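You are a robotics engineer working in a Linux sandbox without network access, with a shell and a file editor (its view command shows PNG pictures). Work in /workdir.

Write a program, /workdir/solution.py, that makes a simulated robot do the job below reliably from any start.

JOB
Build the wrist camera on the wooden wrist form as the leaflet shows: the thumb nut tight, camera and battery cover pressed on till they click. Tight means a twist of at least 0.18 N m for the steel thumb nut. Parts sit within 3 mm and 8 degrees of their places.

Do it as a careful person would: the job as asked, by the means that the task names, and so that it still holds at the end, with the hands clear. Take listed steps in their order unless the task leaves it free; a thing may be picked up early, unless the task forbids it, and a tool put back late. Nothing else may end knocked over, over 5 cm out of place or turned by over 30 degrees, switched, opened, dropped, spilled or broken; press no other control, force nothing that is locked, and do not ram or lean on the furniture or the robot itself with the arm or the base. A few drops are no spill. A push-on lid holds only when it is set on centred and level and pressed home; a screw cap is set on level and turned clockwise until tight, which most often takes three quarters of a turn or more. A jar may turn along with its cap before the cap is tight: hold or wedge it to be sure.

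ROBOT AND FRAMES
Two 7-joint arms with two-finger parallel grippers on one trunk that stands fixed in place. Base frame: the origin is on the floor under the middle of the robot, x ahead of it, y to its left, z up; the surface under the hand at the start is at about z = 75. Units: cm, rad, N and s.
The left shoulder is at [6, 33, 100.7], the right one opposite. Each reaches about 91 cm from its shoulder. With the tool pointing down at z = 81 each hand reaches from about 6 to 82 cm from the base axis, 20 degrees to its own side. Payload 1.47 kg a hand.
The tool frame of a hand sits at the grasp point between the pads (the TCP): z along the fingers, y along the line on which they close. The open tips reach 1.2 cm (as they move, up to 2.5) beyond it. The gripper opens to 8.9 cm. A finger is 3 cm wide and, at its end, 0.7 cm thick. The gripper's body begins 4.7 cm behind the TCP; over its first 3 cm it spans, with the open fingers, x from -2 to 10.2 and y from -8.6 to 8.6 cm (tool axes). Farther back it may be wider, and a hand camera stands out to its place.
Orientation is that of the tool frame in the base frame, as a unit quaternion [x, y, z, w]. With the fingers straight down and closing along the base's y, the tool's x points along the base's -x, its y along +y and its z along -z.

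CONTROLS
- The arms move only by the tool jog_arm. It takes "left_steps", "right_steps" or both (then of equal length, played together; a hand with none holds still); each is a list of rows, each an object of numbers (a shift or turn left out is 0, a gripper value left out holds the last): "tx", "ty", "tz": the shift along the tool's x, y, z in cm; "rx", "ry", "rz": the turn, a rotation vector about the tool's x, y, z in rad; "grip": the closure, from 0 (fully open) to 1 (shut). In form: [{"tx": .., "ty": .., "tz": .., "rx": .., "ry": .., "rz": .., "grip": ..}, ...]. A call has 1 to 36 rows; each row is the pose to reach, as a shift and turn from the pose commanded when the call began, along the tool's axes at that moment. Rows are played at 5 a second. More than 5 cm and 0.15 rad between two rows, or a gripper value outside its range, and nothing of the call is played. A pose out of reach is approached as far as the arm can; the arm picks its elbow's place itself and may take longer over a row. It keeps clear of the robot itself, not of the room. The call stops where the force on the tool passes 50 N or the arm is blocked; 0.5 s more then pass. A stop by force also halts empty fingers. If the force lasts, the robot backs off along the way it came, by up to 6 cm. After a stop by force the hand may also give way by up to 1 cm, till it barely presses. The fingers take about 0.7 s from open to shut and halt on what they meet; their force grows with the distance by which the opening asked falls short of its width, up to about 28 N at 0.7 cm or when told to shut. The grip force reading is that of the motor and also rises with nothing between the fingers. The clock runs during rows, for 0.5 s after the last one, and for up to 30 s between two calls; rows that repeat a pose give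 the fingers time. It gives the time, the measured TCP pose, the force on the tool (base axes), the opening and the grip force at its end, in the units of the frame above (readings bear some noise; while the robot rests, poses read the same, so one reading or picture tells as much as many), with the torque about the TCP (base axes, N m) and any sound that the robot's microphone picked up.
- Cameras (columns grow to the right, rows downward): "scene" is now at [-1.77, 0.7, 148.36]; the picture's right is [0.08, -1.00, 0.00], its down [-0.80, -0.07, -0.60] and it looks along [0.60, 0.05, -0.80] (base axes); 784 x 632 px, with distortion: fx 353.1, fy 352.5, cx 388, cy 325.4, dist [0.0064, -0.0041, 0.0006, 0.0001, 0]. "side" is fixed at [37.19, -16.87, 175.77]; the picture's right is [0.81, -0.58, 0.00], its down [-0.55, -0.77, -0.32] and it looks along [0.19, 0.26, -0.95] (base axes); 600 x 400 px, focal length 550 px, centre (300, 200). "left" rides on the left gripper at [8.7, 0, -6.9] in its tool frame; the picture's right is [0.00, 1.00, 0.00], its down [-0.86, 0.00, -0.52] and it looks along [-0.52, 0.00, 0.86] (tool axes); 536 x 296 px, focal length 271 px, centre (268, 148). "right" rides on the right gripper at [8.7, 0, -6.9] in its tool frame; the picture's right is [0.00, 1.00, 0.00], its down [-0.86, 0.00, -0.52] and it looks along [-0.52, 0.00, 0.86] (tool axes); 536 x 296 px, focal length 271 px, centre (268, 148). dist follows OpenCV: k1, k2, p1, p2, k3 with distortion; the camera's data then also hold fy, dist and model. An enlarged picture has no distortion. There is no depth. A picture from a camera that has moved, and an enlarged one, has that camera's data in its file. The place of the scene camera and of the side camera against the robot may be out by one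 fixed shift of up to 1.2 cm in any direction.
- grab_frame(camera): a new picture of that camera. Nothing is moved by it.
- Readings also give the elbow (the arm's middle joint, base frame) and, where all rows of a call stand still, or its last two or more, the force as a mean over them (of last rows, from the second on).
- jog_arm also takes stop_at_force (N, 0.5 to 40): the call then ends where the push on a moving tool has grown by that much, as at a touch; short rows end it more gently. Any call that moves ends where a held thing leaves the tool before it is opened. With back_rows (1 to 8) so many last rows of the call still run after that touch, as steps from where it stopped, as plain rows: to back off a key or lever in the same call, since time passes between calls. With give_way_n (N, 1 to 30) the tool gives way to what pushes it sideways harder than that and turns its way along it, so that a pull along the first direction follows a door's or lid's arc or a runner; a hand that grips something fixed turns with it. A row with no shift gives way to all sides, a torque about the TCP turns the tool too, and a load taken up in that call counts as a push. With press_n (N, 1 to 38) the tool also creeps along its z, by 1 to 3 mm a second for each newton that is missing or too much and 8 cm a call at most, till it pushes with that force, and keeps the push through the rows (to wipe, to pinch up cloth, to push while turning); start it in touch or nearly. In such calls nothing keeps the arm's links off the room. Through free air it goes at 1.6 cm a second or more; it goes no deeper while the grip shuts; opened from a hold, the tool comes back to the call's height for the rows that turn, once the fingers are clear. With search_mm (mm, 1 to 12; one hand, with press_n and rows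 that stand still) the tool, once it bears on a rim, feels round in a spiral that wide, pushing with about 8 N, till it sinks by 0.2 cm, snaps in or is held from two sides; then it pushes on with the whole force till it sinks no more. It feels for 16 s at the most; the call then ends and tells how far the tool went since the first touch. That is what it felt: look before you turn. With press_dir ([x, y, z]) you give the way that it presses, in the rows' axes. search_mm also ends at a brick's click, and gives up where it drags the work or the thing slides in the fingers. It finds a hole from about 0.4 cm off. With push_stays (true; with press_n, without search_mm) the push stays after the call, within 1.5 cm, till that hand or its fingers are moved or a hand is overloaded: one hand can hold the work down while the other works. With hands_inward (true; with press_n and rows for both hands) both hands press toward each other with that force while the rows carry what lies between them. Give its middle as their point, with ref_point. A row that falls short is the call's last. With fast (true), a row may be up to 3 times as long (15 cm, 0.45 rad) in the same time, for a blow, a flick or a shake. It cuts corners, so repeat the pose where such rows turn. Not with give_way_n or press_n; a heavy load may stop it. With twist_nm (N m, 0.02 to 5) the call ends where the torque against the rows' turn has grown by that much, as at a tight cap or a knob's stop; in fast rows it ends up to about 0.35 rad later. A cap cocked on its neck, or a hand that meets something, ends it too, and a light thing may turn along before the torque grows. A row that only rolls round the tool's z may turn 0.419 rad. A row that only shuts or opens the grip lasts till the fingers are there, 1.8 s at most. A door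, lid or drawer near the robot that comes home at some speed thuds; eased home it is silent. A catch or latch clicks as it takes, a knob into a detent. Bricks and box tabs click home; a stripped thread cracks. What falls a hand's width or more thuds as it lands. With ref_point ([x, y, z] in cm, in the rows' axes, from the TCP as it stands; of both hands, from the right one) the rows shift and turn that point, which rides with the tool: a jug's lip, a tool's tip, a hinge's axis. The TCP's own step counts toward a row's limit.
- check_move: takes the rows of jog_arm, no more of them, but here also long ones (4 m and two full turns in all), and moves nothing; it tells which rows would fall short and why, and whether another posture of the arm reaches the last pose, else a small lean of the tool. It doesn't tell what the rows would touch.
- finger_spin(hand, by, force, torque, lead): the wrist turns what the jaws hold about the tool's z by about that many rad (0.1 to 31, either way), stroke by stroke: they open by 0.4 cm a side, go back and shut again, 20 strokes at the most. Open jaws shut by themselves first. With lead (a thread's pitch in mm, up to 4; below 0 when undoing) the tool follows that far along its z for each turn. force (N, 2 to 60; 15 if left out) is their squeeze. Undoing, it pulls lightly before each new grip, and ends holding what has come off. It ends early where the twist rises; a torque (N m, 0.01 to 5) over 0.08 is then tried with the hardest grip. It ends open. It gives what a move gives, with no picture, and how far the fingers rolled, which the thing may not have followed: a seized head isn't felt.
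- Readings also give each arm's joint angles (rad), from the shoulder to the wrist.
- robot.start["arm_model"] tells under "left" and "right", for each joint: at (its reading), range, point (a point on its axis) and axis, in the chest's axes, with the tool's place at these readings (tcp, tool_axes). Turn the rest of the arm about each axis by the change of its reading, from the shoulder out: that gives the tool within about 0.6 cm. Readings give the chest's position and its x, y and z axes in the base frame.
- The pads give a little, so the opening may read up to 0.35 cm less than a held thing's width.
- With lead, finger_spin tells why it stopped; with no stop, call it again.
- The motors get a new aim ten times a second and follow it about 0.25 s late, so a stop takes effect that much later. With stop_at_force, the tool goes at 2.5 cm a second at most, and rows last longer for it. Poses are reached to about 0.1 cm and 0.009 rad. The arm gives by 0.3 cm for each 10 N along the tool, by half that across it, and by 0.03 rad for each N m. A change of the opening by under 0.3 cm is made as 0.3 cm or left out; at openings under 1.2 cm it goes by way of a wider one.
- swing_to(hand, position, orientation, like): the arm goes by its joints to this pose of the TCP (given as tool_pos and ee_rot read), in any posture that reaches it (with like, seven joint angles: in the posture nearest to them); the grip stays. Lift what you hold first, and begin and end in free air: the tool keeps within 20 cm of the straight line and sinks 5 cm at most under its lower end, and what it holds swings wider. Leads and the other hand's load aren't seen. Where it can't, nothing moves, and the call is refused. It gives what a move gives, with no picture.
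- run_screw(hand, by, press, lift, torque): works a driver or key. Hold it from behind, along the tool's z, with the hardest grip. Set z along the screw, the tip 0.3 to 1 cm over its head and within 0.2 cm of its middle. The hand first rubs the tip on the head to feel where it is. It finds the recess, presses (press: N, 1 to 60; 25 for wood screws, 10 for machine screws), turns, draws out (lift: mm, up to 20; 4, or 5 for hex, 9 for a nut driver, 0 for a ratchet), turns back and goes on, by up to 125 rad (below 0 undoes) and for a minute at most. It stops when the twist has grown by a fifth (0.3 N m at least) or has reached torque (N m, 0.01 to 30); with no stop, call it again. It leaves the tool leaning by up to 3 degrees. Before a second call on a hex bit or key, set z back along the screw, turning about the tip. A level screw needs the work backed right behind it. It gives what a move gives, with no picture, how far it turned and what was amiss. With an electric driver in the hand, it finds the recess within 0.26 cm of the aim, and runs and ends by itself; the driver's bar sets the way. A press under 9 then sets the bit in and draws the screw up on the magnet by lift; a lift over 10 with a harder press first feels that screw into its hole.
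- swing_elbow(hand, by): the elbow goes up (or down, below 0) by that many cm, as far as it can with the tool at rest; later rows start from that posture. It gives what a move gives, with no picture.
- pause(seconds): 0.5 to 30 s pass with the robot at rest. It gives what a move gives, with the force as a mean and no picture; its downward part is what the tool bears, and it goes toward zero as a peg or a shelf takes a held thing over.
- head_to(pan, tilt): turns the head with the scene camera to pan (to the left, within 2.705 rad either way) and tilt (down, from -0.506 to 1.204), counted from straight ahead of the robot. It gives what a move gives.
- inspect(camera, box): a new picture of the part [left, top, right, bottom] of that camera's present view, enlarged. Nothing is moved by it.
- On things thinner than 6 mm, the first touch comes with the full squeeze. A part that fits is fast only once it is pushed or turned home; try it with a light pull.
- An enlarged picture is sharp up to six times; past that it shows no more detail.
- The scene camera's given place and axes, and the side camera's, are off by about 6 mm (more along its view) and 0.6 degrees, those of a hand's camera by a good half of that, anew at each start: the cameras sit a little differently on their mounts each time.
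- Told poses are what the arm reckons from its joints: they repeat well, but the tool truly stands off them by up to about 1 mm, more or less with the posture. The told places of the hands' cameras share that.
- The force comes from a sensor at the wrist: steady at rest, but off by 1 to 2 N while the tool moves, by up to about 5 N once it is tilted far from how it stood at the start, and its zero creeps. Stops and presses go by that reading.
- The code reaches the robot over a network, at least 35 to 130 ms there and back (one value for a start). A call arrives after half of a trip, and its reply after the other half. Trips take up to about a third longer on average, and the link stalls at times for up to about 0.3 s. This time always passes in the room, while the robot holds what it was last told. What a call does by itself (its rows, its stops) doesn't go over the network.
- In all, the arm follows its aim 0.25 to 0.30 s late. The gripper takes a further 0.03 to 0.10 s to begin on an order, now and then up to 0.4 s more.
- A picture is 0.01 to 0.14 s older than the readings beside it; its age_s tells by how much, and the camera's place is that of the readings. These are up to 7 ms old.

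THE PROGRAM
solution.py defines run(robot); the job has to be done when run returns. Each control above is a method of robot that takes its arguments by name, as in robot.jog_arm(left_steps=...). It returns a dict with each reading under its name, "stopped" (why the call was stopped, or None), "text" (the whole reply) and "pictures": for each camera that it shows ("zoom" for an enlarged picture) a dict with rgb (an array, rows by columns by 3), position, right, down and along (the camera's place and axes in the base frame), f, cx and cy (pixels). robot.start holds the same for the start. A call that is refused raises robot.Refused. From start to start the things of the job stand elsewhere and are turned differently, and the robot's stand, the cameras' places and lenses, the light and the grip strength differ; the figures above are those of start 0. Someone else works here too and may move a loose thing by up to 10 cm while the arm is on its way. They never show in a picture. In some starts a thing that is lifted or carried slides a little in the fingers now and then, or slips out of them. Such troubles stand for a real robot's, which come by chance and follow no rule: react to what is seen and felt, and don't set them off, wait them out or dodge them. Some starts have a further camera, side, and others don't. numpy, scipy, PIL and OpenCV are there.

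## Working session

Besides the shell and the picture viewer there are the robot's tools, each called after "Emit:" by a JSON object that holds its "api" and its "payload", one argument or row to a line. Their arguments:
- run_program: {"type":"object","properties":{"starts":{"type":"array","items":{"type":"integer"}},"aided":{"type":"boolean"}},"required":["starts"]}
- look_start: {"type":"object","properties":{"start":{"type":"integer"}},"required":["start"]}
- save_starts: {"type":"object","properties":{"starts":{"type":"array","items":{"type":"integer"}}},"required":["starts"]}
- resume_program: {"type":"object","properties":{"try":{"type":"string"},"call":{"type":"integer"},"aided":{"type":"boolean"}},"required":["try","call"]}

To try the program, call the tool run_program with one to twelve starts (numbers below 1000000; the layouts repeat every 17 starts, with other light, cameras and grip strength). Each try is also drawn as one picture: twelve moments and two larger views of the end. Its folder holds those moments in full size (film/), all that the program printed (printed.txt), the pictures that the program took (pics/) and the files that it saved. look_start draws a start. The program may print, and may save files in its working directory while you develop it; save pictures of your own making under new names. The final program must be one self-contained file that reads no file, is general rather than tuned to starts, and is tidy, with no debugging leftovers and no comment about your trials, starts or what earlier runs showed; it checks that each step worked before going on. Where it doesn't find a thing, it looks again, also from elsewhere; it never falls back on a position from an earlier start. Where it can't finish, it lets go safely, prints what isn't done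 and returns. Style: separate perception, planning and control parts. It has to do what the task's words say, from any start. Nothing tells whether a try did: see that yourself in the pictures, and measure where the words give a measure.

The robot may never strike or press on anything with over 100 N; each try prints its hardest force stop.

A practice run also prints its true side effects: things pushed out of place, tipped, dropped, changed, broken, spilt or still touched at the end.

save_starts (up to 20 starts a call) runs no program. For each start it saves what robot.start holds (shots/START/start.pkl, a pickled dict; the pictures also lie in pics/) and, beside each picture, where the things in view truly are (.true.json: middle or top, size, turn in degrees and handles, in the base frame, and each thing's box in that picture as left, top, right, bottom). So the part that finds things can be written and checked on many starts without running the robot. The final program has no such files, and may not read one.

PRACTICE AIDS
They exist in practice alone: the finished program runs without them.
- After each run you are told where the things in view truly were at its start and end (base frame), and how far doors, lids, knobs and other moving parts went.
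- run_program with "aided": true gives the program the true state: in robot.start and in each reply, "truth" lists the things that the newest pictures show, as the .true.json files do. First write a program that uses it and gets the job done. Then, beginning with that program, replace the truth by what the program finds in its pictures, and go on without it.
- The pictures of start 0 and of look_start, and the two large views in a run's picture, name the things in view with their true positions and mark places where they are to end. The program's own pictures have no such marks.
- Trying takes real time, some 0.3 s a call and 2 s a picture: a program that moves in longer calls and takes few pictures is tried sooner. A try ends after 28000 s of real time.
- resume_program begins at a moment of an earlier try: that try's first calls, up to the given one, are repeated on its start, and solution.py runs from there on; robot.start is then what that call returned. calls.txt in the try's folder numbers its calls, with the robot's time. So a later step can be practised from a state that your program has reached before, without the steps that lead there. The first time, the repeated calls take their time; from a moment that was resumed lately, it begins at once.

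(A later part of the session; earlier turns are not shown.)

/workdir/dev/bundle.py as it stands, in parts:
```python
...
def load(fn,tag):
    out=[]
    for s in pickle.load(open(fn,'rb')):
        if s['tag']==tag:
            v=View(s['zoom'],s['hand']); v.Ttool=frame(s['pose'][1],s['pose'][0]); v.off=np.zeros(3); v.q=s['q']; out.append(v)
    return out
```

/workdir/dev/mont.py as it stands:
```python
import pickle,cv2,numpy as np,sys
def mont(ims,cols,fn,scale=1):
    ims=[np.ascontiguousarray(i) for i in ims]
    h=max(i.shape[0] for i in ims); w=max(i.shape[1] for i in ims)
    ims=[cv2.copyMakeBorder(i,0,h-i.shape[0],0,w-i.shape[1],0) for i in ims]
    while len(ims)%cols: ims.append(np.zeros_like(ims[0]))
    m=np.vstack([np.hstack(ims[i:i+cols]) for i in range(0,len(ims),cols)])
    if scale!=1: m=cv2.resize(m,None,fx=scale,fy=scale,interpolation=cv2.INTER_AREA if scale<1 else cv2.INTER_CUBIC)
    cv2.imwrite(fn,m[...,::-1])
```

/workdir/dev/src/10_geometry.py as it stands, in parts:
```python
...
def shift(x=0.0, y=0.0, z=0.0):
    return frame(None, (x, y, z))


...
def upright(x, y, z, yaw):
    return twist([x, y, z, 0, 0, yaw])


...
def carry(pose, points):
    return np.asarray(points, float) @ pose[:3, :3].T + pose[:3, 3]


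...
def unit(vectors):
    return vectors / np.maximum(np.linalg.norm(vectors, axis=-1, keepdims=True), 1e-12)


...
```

Emit:
{"api": "run_program", "payload": {
  "starts": [26,27,28,29,30,31,32,33],
  "aided": true
}}

```text
start 26: the program ran to its end; ended at 12 s after 44 calls; force stops 0; side effects: none; picture: runs/009_start26/film.png
truly, at the start (base frame, cm): wrist cuff middle [44.7, 0.2, 79.4], turned -81.0 degrees; camera bracket middle [66.9, 20.4, 75.8], turned 142.0 degrees; marker block middle [33.4, 7.3, 76.6], turned -33.0 degrees; camera battery middle [35.9, -25.2, 76.3], turned 24.0 degrees; steel thumb nut middle [72.9, -5.4, 75.7], turned -61.0 degrees; camera body middle [57.9, -25.2, 76.7], turned -84.0 degrees; battery cover middle [49.9, -13.1, 75.8], turned -122.0 degrees; charging box lid middle [62.5, -39.5, 76.7], turned 0.0 degrees
truly, at the end (base frame, cm): wrist cuff middle [44.7, 0.2, 79.4], turned -81.0 degrees; camera bracket middle [66.9, 20.4, 75.8], turned 142.0 degrees; marker block middle [33.4, 7.3, 76.6], turned -33.0 degrees; camera battery middle [35.9, -25.2, 76.3], turned 24.0 degrees; steel thumb nut middle [72.9, -5.4, 75.7], turned -61.0 degrees; camera body middle [57.9, -25.2, 76.7], turned -84.0 degrees; battery cover middle [49.9, -13.1, 75.8], turned -122.0 degrees; charging box lid middle [62.5, -39.5, 76.7], turned 0.0 degrees; leaflet middle [87.3, 0.0, 88.3], turned -89.0 degrees

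start 27: the program ran to its end; ended at 11 s after 44 calls; force stops 0; side effects: none; picture: runs/009_start27/film.png
truly, at the start (base frame, cm): wrist cuff middle [50.7, 8.2, 79.4], turned -102.0 degrees; camera bracket middle [70.7, 17.1, 75.8], turned 96.0 degrees; marker block middle [49.1, 21.4, 76.6], turned -50.0 degrees; camera battery middle [66.2, -24.7, 76.3], turned -61.0 degrees; steel thumb nut middle [49.6, -25.0, 75.7], turned -71.0 degrees; camera body middle [46.8, -4.1, 76.7], turned -139.0 degrees; battery cover middle [64.0, -13.6, 75.8], turned -149.0 degrees; charging box lid middle [62.5, -39.5, 76.7], turned 0.0 degrees; charging box middle [57.0, -62.0, 79.1], turned -90.0 degrees
truly, at the end (base frame, cm): wrist cuff middle [50.7, 8.2, 79.4], turned -102.0 degrees; camera bracket middle [70.7, 17.1, 75.8], turned 96.0 degrees; marker block middle [49.1, 21.4, 76.6], turned -50.0 degrees; camera battery middle [66.2, -24.7, 76.3], turned -61.0 degrees; steel thumb nut middle [49.6, -25.0, 75.7], turned -71.0 degrees; camera body middle [46.8, -4.1, 76.7], turned -139.0 degrees; battery cover middle [64.0, -13.6, 75.8], turned -149.0 degrees; charging box lid middle [62.5, -39.5, 76.7], turned 0.0 degrees; leaflet middle [88.1, -4.5, 88.3], turned -90.0 degrees

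start 28: the program ran to its end; ended at 11 s after 44 calls; force stops 0; side effects: none; picture: runs/009_start28/film.png
truly, at the start (base frame, cm): wrist cuff middle [63.6, 8.8, 79.4], turned -12.0 degrees; camera bracket middle [68.7, 22.5, 75.8], turned 78.0 degrees; marker block middle [53.7, 21.4, 76.6], turned 110.0 degrees; camera battery middle [71.7, -16.9, 76.3], turned 176.0 degrees; steel thumb nut middle [46.8, -7.8, 75.7], turned -57.0 degrees; camera body middle [63.0, -14.6, 76.7], turned 136.0 degrees; battery cover middle [50.8, -20.0, 75.8], turned 156.0 degrees; charging box lid middle [62.5, -39.5, 76.7], turned 0.0 degrees
truly, at the end (base frame, cm): wrist cuff middle [63.6, 8.8, 79.4], turned -12.0 degrees; camera bracket middle [68.7, 22.5, 75.8], turned 78.0 degrees; marker block middle [53.7, 21.4, 76.6], turned 110.0 degrees; camera battery middle [71.7, -16.9, 76.3], turned 176.0 degrees; steel thumb nut middle [46.8, -7.8, 75.7], turned -57.0 degrees; camera body middle [63.0, -14.6, 76.7], turned 136.0 degrees; battery cover middle [50.8, -20.0, 75.8], turned 156.0 degrees; charging box lid middle [62.5, -39.5, 76.7], turned 0.0 degrees; leaflet middle [86.4, 4.9, 88.3], turned -87.0 degrees

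start 29: the program ran to its end; ended at 10 s after 44 calls; force stops 0; side effects: none; picture: runs/009_start29/film.png
truly, at the start (base frame, cm): wrist cuff middle [69.1, -17.5, 79.4], turned -117.0 degrees; camera bracket middle [62.8, 10.6, 75.8], turned -89.0 degrees; marker block middle [53.6, 8.0, 76.6], turned -50.0 degrees; camera battery middle [40.5, -4.0, 76.3], turned 50.0 degrees; steel thumb nut middle [72.8, -0.1, 75.7], turned 129.0 degrees; camera body middle [43.7, -17.9, 76.7], turned -34.0 degrees; battery cover middle [57.3, -34.1, 75.8], turned -129.0 degrees
truly, at the end (base frame, cm): wrist cuff middle [69.1, -17.5, 79.4], turned -117.0 degrees; camera bracket middle [62.8, 10.6, 75.8], turned -89.0 degrees; marker block middle [53.6, 8.0, 76.6], turned -50.0 degrees; camera battery middle [40.5, -4.0, 76.3], turned 50.0 degrees; steel thumb nut middle [72.8, -0.1, 75.7], turned 129.0 degrees; camera body middle [43.7, -17.9, 76.7], turned -34.0 degrees; battery cover middle [57.3, -34.1, 75.8], turned -129.0 degrees; leaflet middle [87.1, -3.7, 88.3], turned -91.0 degrees; charging box lid middle [62.5, -44.5, 76.7], turned 0.0 degrees

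start 30: the program ran to its end; ended at 11 s after 44 calls; force stops 0; side effects: none; picture: runs/009_start30/film.png
truly, at the start (base frame, cm): wrist cuff middle [68.3, 11.0, 79.4], turned 160.0 degrees; camera bracket middle [75.6, 33.8, 75.8], turned 112.0 degrees; marker block middle [42.8, 18.6, 76.6], turned -109.0 degrees; camera battery middle [56.4, 24.0, 76.3], turned -51.0 degrees; steel thumb nut middle [56.8, -4.4, 75.7], turned 76.0 degrees; camera body middle [44.0, -1.3, 76.7], turned -179.0 degrees; battery cover middle [51.6, -16.4, 75.8], turned 123.0 degrees; charging box lid middle [62.5, -29.5, 76.7], turned 0.0 degrees
truly, at the end (base frame, cm): wrist cuff middle [68.3, 11.0, 79.4], turned 160.0 degrees; camera bracket middle [75.6, 33.8, 75.8], turned 112.0 degrees; marker block middle [42.8, 18.6, 76.6], turned -109.0 degrees; camera battery middle [56.4, 24.0, 76.3], turned -51.0 degrees; steel thumb nut middle [56.8, -4.4, 75.7], turned 76.0 degrees; camera body middle [44.0, -1.3, 76.7], turned -179.0 degrees; battery cover middle [51.6, -16.4, 75.8], turned 123.0 degrees; charging box lid middle [62.5, -29.5, 76.7], turned 0.0 degrees; leaflet middle [85.0, 2.8, 88.3], turned -92.0 degrees; charging box middle [57.0, -52.0, 79.1], turned -90.0 degrees

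start 31: the program ran to its end; ended at 9 s after 44 calls; force stops 0; side effects: none; picture: runs/009_start31/film.png
truly, at the start (base frame, cm): wrist cuff middle [44.7, 13.8, 79.4], turned -145.0 degrees; camera bracket middle [64.0, 18.4, 75.8], turned 80.0 degrees; marker block middle [52.2, 21.6, 76.6], turned -92.0 degrees; camera battery middle [50.2, -9.8, 76.3], turned 4.0 degrees; steel thumb nut middle [70.4, -23.6, 75.7], turned 50.0 degrees; camera body middle [70.8, -8.2, 76.7], turned 31.0 degrees; battery cover middle [56.4, -18.2, 75.8], turned -55.0 degrees; charging box lid middle [62.5, -39.5, 76.7], turned 0.0 degrees
truly, at the end (base frame, cm): wrist cuff middle [44.7, 13.8, 79.4], turned -145.0 degrees; camera bracket middle [64.0, 18.4, 75.8], turned 80.0 degrees; marker block middle [52.2, 21.6, 76.6], turned -92.0 degrees; camera battery middle [50.2, -9.8, 76.3], turned 4.0 degrees; steel thumb nut middle [70.4, -23.6, 75.7], turned 50.0 degrees; camera body middle [70.8, -8.2, 76.7], turned 31.0 degrees; battery cover middle [56.4, -18.2, 75.8], turned -55.0 degrees; charging box lid middle [62.5, -39.5, 76.7], turned 0.0 degrees; leaflet middle [86.1, -0.7, 88.3], turned -90.0 degrees

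start 32: the program ran to its end; ended at 9 s after 44 calls; force stops 0; side effects: none; picture: runs/009_start32/film.png
truly, at the start (base frame, cm): wrist cuff middle [44.2, -4.8, 79.4], turned -109.0 degrees; camera bracket middle [65.2, 27.1, 75.8], turned -5.0 degrees; marker block middle [60.6, 15.8, 76.6], turned 161.0 degrees; camera battery middle [74.7, -25.2, 76.3], turned -28.0 degrees; steel thumb nut middle [45.5, 17.7, 75.7], turned 76.0 degrees; camera body middle [68.7, -6.3, 76.7], turned -166.0 degrees; battery cover middle [59.7, -19.4, 75.8], turned -171.0 degrees; charging box lid middle [62.5, -39.5, 76.7], turned 0.0 degrees
truly, at the end (base frame, cm): wrist cuff middle [44.2, -4.8, 79.4], turned -109.0 degrees; camera bracket middle [65.2, 27.1, 75.8], turned -5.0 degrees; marker block middle [60.6, 15.8, 76.6], turned 161.0 degrees; camera battery middle [74.7, -25.2, 76.3], turned -28.0 degrees; steel thumb nut middle [45.5, 17.7, 75.7], turned 76.0 degrees; camera body middle [68.7, -6.3, 76.7], turned -166.0 degrees; battery cover middle [59.7, -19.4, 75.8], turned -171.0 degrees; leaflet middle [86.0, 8.5, 88.3], turned -88.0 degrees; charging box lid middle [62.5, -39.5, 76.7], turned 0.0 degrees

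start 33: the program ran to its end; ended at 9 s after 44 calls; force stops 0; side effects: none; picture: runs/009_start33/film.png
truly, at the start (base frame, cm): wrist cuff middle [73.8, -2.6, 79.4], turned 126.0 degrees; camera bracket middle [62.3, 23.0, 75.8], turned 178.0 degrees; marker block middle [48.0, 7.1, 76.6], turned 139.0 degrees; camera battery middle [40.7, -33.4, 76.3], turned -28.0 degrees; steel thumb nut middle [72.8, -10.1, 75.7], turned -158.0 degrees; camera body middle [62.6, -21.9, 76.7], turned 21.0 degrees; battery cover middle [53.3, -22.9, 75.8], turned -127.0 degrees; leaflet middle [91.8, 2.2, 88.3], turned -88.0 degrees
truly, at the end (base frame, cm): wrist cuff middle [73.8, -2.6, 79.4], turned 126.0 degrees; camera bracket middle [62.3, 23.0, 75.8], turned 178.0 degrees; marker block middle [48.0, 7.1, 76.6], turned 139.0 degrees; camera battery middle [40.7, -33.4, 76.3], turned -28.0 degrees; steel thumb nut middle [72.8, -10.1, 75.7], turned -158.0 degrees; camera body middle [62.6, -21.9, 76.7], turned 21.0 degrees; battery cover middle [53.3, -22.9, 75.8], turned -127.0 degrees; charging box lid middle [67.5, -44.5, 76.7], turned 0.0 degrees; leaflet middle [91.8, 2.2, 88.3], turned -88.0 degrees
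```

```bash
cd /workdir/dev; mkdir -p sv; for d in ../runs/00[89]_start*; do cp $d/survey.pkl sv/${d##*start}.pkl; done; rm -rf ../runs/00[2-9]*/pics ../runs/00[89]*/survey.pkl; df -h /workdir | tail -1; python3 - <<'E'
from mont import *
ims=[]
for s in (20,21,22,30):
    out,t=pickle.load(open(f'sv/{s}.pkl','rb'))
    ims+=[out[i]['full']['rgb'] for i in (0,1,2)]
mont(ims,3,'../pics/m1.png')
E
```

```text
/dev/vda        252G  2.3G   79G   3% /
```

View /workdir/pics/m1.png

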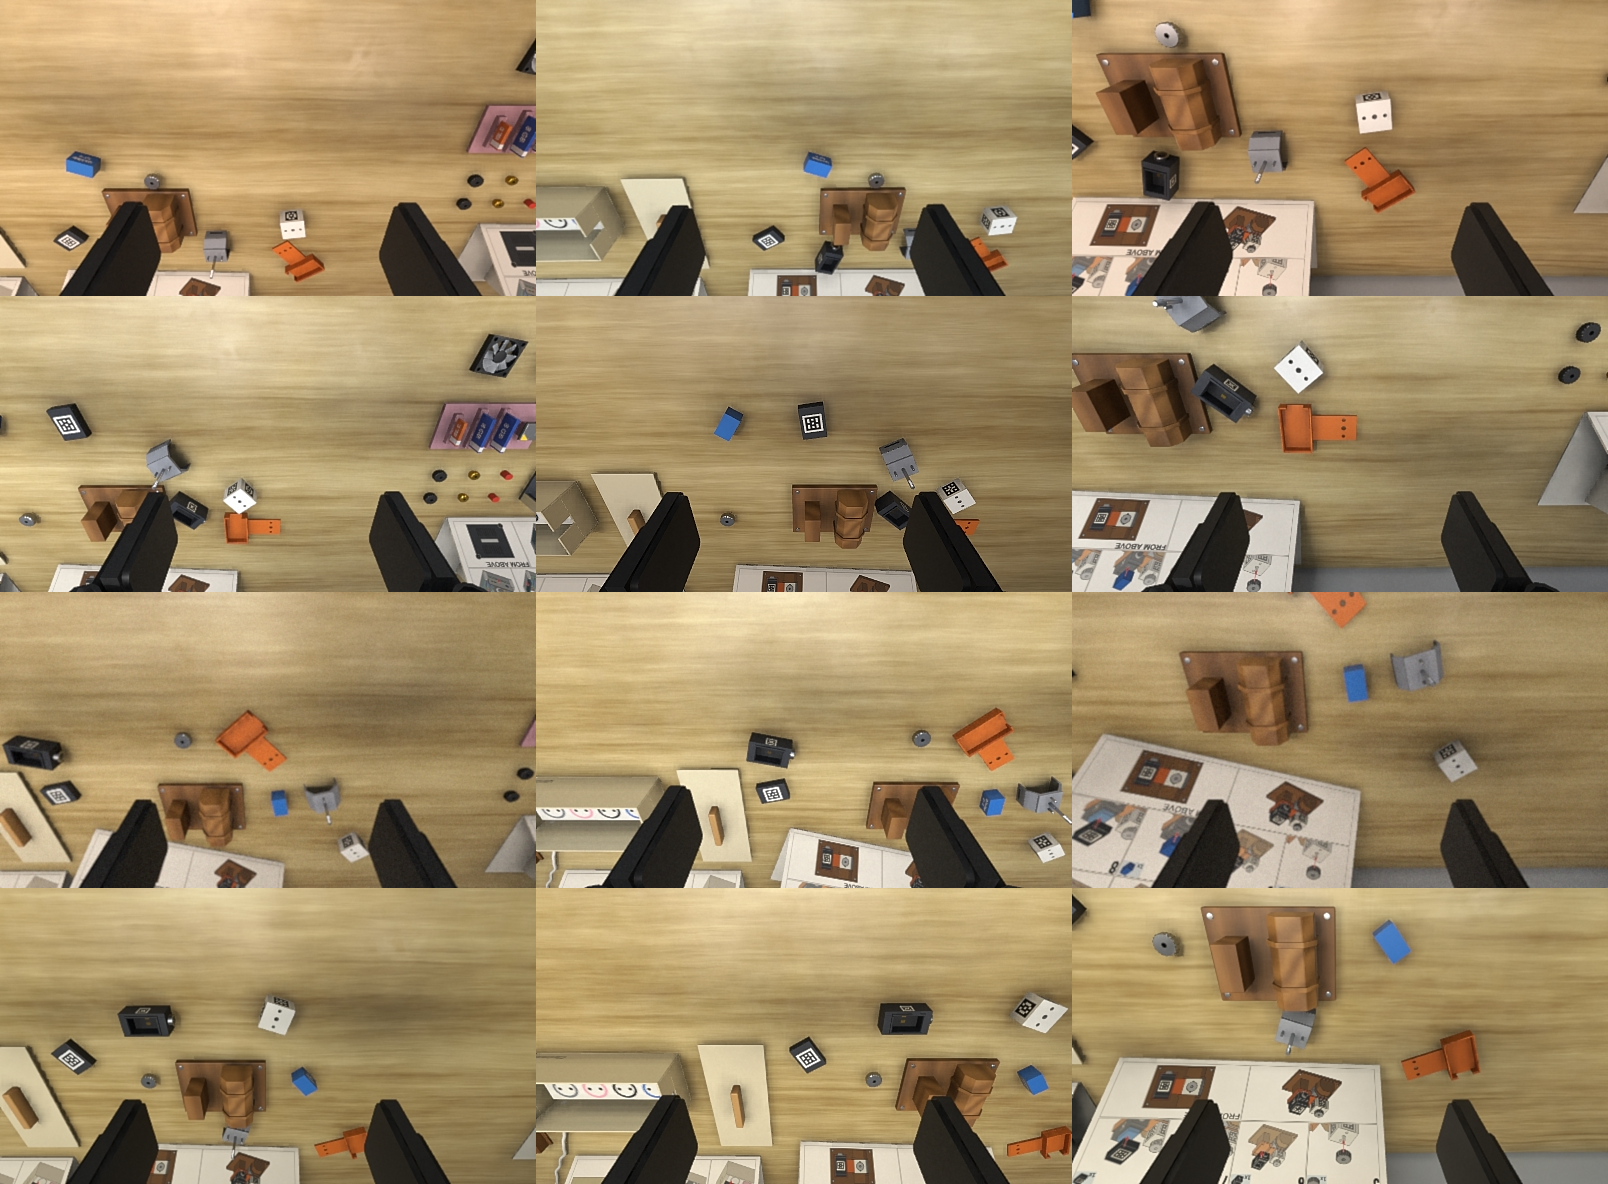

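```bash
cd /workdir/dev; cat > src/20_models.py <<'E'
# ======================================================================================
# Shapes of the things. Each has its origin under its middle (the bracket: under its middle
# hole; the form: under the middle of the wrist), with z up.
# ======================================================================================

def circle(centre, radius, count, axis=2):
    angles = np.arange(count) * 2 * np.pi / count
    points = np.insert(radius * np.c_[np.cos(angles), np.sin(angles)], axis, 0.0, axis=1)
    return points + centre


class Shape:
    """Convex solids, which hide things and get in the way, and the edges that show in a picture."""

    def __init__(self):
        self.solids = []
        self.lines = []

    def solid(self, corners):
        self.solids.append(np.array(corners, float))

    def block(self, xs, ys, zs):
        self.solid(list(product(xs, ys, zs)))

    def line(self, start, end, weight=1.0, radius=0.0):
        """An edge; with a radius, one flank of a round rod along this line."""
        self.lines.append(np.r_[start, end, radius, weight])

    def path(self, points, weight=1.0):
        for start, end in zip(points, points[1:]):
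            self.line(start, end, weight)

    def loop(self, points, weight=1.0):
        self.path([*points, points[0]], weight)

    def rectangle(self, xs, ys, z, weight=1.0):
        self.loop([(xs[i], ys[j], z) for i, j in ((0, 0), (1, 0), (1, 1), (0, 1))], weight)

    def box_edges(self, xs, ys, zs, weight=1.0):
        self.rectangle(xs, ys, zs[1], weight)
        self.rectangle(xs, ys, zs[0], weight / 2)
        for x, y in product(xs, ys):
            self.line((x, y, zs[0]), (x, y, zs[1]), weight)

    def box(self, xs, ys, zs, weight=1.0):
        self.block(xs, ys, zs)
        self.box_edges(xs, ys, zs, weight)

    def ring(self, centre, radius, count=16, axis=2, weight=1.0):
        self.loop(circle(centre, radius / np.cos(np.pi / count), count, axis), weight)

    def rod(self, start, end, radius, axis=2, weight=1.0):
        self.solid(np.r_[circle(start, radius * 0.97, 12, axis), circle(end, radius * 0.97, 12, axis)])
        self.line(start, end, weight, radius)
        self.line(start, end, weight, -radius)

    def finish(self, spacing=0.2):
        """Spread sample points along the edges and find the faces of the solids."""
        self.faces = [np.unique(ConvexHull(s).equations.round(6), axis=0) for s in self.solids]
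        self.corners = np.concatenate(self.solids)
        low, high = self.corners.min(0), self.corners.max(0)
        self.middle, self.size = (low + high) / 2, high - low
        self.radius = np.linalg.norm(self.corners - self.middle, axis=1).max()
        lines = np.array(self.lines).reshape(-1, 8)
        runs = lines[:, 3:6] - lines[:, :3]
        counts = np.maximum(1, np.round(np.linalg.norm(runs, axis=1) / spacing)).astype(int)
        which = np.repeat(np.arange(len(lines)), counts)
        along = np.concatenate([np.zeros(0)] + [(np.arange(n) + 0.5) / n for n in counts])
        self.points = lines[which, :3] + runs[which] * along[:, None]
        self.tangents = unit(runs[which])
        self.flanks, self.weights = lines[which, 6], lines[which, 7]
        return self

    def gap(self, points):
        """How far each point is outside the shape (a lower bound; below 0 inside)."""
        return np.min([(points @ f[:, :3].T + f[:, 3]).max(1) for f in self.faces], axis=0)

    def hides(self, points, eye, margin=-0.02):
        """Which points the shape, grown by the margin, hides from the eye."""
        hidden = np.zeros(len(points), bool)
        for faces in self.faces:
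            height = points @ faces[:, :3].T + faces[:, 3] - margin
            rate = (eye - points) @ faces[:, :3].T
            crossing = -height / np.where(np.abs(rate) < 1e-9, 1e-9, rate)
            enter = np.where(rate < -1e-9, crossing, 0).max(1).clip(0)
            leave = np.where(rate < -1e-9, 1, crossing).min(1).clip(None, 1)
            hidden |= enter < leave
        return hidden


def both(half):
    return -half, half


def form_shape():
    shape = Shape()
    shape.box(both(6.0), (-11.0, 5.0), (0, 0.97))
    for x, y in product(both(5.0), (-10.0, 4.0)):
        shape.ring((x, y, 1.12), 0.34, 12, weight=2.0)
    shape.box(both(2.79), (-8.58, -5.83), (0.97, 6.07))
    wrist = [(-2.58, 0.97), (-2.58, 4.1), (-1.42, 5.48), (1.42, 5.48), (2.58, 4.1), (2.58, 0.97)]
    shape.solid([(x, y, z) for x in both(5.5) for y, z in wrist])
    for x in both(5.5):
        shape.path([(x, y, z) for y, z in wrist[1:5]])
    for y, z in wrist[1:5]:
        shape.line((-5.5, y, z), (5.5, y, z), 0.5)
    rib = [(-2.88, 0.97), (-2.88, 4.2), (-1.55, 5.78), (1.55, 5.78), (2.88, 4.2), (2.88, 0.97)]
    for side in (-1, 1):
        shape.solid([(side * x, y, z) for x in (2.35, 2.86) for y, z in rib])
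        for x in (2.35, 2.86):
            shape.path([(side * x, y, z) for y, z in rib[1:5]], 0.5)
    return shape.finish(0.3)


def cuff_shape():
    shape = Shape()
    ends = both(2.19)
    shape.block(both(1.89), ends, (3.45, 3.9))
    shape.rectangle(both(1.89), ends, 3.9)
    for side in (-1, 1):
        shape.block((side * 2.7, side * 3.0), ends, (0, 2.06))
        slope = ((3.0, 2.06), (1.85, 3.55), (1.55, 3.4), (2.7, 1.95))
        shape.solid([(side * x, y, z) for y in ends for x, z in slope])
        shape.line((side * 3.0, ends[0], 2.06), (side * 3.0, ends[1], 2.06))
        shape.line((side * 3.0, ends[0], 0), (side * 3.0, ends[1], 0), 0.5)
        for y in ends:
            shape.path([(side * 3.0, y, 0), (side * 3.0, y, 2.06), (side * 1.88, y, 3.55)])
        shape.rod((0, side * 1.4, 3.9), (0, side * 1.4, 5.0), 0.2)
    shape.rod((0, 0, 3.9), (0, 0, 8.7), 0.285)
    shape.ring((0, 0, 8.8), 0.23, 8)
    return shape.finish()


def holes(shape, z):
    shape.ring((0, 0, z), 0.37, weight=1.5)
    for y in both(1.4):
        shape.ring((0, y, z), 0.277, 12, weight=1.5)


def bracket_shape():
    shape = Shape()
    tip, near, far, tongue, half, floor, top, wall = -2.0, 4.85, 9.54, 2.1, 3.84, 0.4, 1.7, 0.22
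    notch = near + 1.15, far - 1.15
    shape.block((tip, near), both(tongue), (0, floor))
    shape.block((near, far), both(half), (0, floor))
    shape.block((near, near + wall), both(half), (0, top))
    shape.block((far - wall, far), both(half), (0, top))
    shape.block((near, far), (half - wall, half), (0, top))
    shape.block((near, notch[0]), (-half, wall - half), (0, top))
    shape.block((notch[1], far), (-half, wall - half), (0, top))
    outline = [(near, -tongue), (tip, -tongue), (tip, tongue), (near, tongue),
               (near, half), (far, half), (far, -half), (near, -half)]
    shape.path([(x, y, floor) for x, y in outline[:4]])
    shape.loop([(x, y, 0) for x, y in outline], 0.5)
    holes(shape, floor)
    for inset, z, weight in ((0, top, 1.0), (wall, top, 0.7), (wall, floor, 0.5)):
        x0, x1, y = near + inset, far - inset, half - inset
        shape.path([(notch[0], -y, z), (x0, -y, z), (x0, y, z), (x1, y, z), (x1, -y, z), (notch[1], -y, z)], weight)
    for x, y in product((near, far), both(half)):
        shape.line((x, y, 0), (x, y, top))
    for x in notch:
        shape.path([(x, -half, floor), (x, -half, top), (x, wall - half, top), (x, wall - half, floor)])
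    shape.line((notch[0], -half, floor), (notch[1], -half, floor))
    return shape.finish()


def upright_square(half, low, high):
    return (-half, low), (half, low), (half, high), (-half, high)


def marker_shape():
    shape = Shape()
    shape.box(both(2.2), both(2.2), (0, 3.2))
    holes(shape, 3.2)
    tag = upright_square(1.167, 0.39, 2.725)
    for side in both(2.205):
        shape.loop([(side, u, z) for u, z in tag])
        shape.loop([(u, side, z) for u, z in tag])
    return shape.finish()


def nut_shape():
    shape = Shape()
    shape.solid(np.r_[circle((0, 0, 0), 1.38, 16), circle((0, 0, 1.36), 1.38, 16), circle((0, 0, 1.5), 1.27, 16)])
    shape.ring((0, 0, 1.5), 0.33, 16, weight=2.0)
    shape.ring((0, 0, 1.5), 1.293, 40)
    shape.ring((0, 0, 0.05), 1.37, 32, weight=0.2)
    return shape.finish()


def body_shape():
    shape = Shape()
    xs, ys, well_x, well_y, rim_x, rim_y = both(2.0), both(3.49), 1.44, 2.24, 1.65, 2.45
    shape.block(xs, ys, (0, 1.6))
    shape.box_edges(xs, ys, (0, 3.2))
    for side in (-1, 1):
        shape.block((side * well_x, side * 2.0), ys, (0, 3.2))
        shape.block(xs, (side * well_y, side * 3.49), (0, 3.2))
        shape.block((side * well_x, side * rim_x), both(rim_y), (0, 3.5))
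        shape.block(both(rim_x), (side * well_y, side * rim_y), (0, 3.5))
        shape.loop([(side * 2.005, y, z) for y, z in upright_square(0.852, 1.2, 2.81)])
        shape.rectangle((side * 0.285, side * 0.715), both(0.315), 1.62)
    shape.rectangle(both(well_x), both(well_y), 3.5)
    shape.rectangle(both(rim_x), both(rim_y), 3.5, 0.5)
    shape.rod((0, -3.49, 1.5), (0, -4.16, 1.5), 0.95, axis=1)
    shape.ring((0, -4.16, 1.5), 0.95, 20, axis=1)
    return shape.finish()


def battery_shape():
    shape = Shape()
    shape.box(both(1.3), both(2.1), (0, 2.7))
    return shape.finish()


def cover_shape():
    shape = Shape()
    shape.box(both(1.99), both(2.79), (0, 1.56))
    for half in (1.497, 1.169):
        shape.rectangle(both(half), both(half), 1.61, 1.5)
    return shape.finish()


E
cat > dv.py <<'E'
import glob,pickle,time,sys
for f in sorted(glob.glob('/workdir/dev/src/*.py')): exec(compile(open(f).read(),f,'exec'))
from mont import mont
np.set_printoptions(precision=2,suppress=True,linewidth=170)
TN=dict(marker='marker block',battery='camera battery',cover='battery cover',nut='steel thumb nut',cuff='wrist cuff',bracket='camera bracket',body='camera body')
def true_pose(n,t):
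    off={'bracket':(3.77,0),'body':(0,-0.335)}.get(n,(0,0))
    return upright(t['centre'][0],t['centre'][1],t['foot_top_z'][0],np.radians(t['yaw']))@shift(-off[0],-off[1],0)
E
cat > t2.py <<'E'
from dv import *
SH={n:globals()[n+'_shape']() for n in TN}
st={n:[] for n in list(TN)+['table']}
rows=[]
for s in range(17,34):
    out,tr=pickle.load(open(f'sv/{s}.pkl','rb'))
    for o in out:
        p=o['full']; L=np.log(cv2.GaussianBlur(p['rgb'].astype(np.float32),(0,0),0.8)+8)
        F=np.dstack([L[...,0]-L[...,1],L[...,2]-L[...,1],L[...,1]])
        med=np.median(F[:180].reshape(-1,3),0); F-=med; rows.append(med)
        R=np.c_[p['right'],p['down'],p['along']]
        for n in TN:
            if TN[n] not in tr: continue
            sh=SH[n]; h={'cuff':3.9,'bracket':.4}.get(n,sh.size[2])
            c=carry(true_pose(n,tr[TN[n]]),[[sh.middle[0],sh.middle[1]*0,h]])
            d=(c-p['position'])@R; u=(p['f']*d[0,:2]/d[0,2]+[p['cx'],p['cy']]).astype(int); r=int(p['f']/d[0,2]*{'nut':.7,'battery':.8}.get(n,1.3))
            if 10<u[0]<526 and 10<u[1]<190: st[n].append(np.median(F[u[1]-r:u[1]+r+1,u[0]-r:u[0]+r+1].reshape(-1,3),0))
        if o is out[0] or o is out[1]: st['table']+=list(np.percentile(F[:40,120:420].reshape(-1,3),[.5,99.5],axis=0))
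print('median table',np.percentile(rows,[0,10,50,90,100],axis=0).T)
for n in st: print(n,len(st[n]),np.percentile(st[n],[0,10,50,90,100],axis=0).T.round(2).tolist())
E
python3 t2.py
```

```text
median table [[ 0.05  0.08  0.11  0.16  0.21]
 [-0.38 -0.36 -0.32 -0.26 -0.22]
 [ 4.76  4.86  5.01  5.18  5.45]]
marker 33 [[-0.13, -0.12, -0.11, -0.1, -0.07], [0.27, 0.27, 0.3, 0.31, 0.32], [0.19, 0.24, 0.39, 0.5, 0.63]]
battery 26 [[-0.8, -0.76, -0.73, -0.61, -0.45], [0.7, 0.75, 0.8, 0.83, 0.84], [-0.46, -0.39, -0.25, -0.16, -0.08]]
cover 27 [[-0.13, -0.12, -0.11, -0.09, -0.09], [0.25, 0.27, 0.3, 0.33, 0.34], [-0.32, -0.22, -0.09, -0.03, 0.15]]
nut 32 [[-0.16, -0.15, -0.13, -0.11, -0.01], [0.25, 0.31, 0.35, 0.37, 0.38], [-0.8, -0.55, -0.36, -0.15, 0.03]]
cuff 35 [[-0.15, -0.14, -0.13, -0.13, -0.12], [0.33, 0.34, 0.36, 0.37, 0.38], [-0.28, -0.23, -0.14, 0.0, 0.07]]
bracket 30 [[0.42, 0.46, 0.49, 0.51, 0.52], [-0.4, -0.4, -0.32, -0.24, -0.14], [-0.71, -0.56, -0.38, -0.26, -0.16]]
body 32 [[-0.16, -0.15, -0.13, -0.12, -0.09], [0.31, 0.34, 0.36, 0.39, 0.4], [-2.0, -1.5, -1.28, -0.96, -0.84]]
table 68 [[-0.15, -0.05, -0.02, 0.01, 0.02], [-0.04, -0.01, 0.07, 0.15, 0.35], [-0.52, -0.03, 0.1, 0.35, 0.43]]
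```

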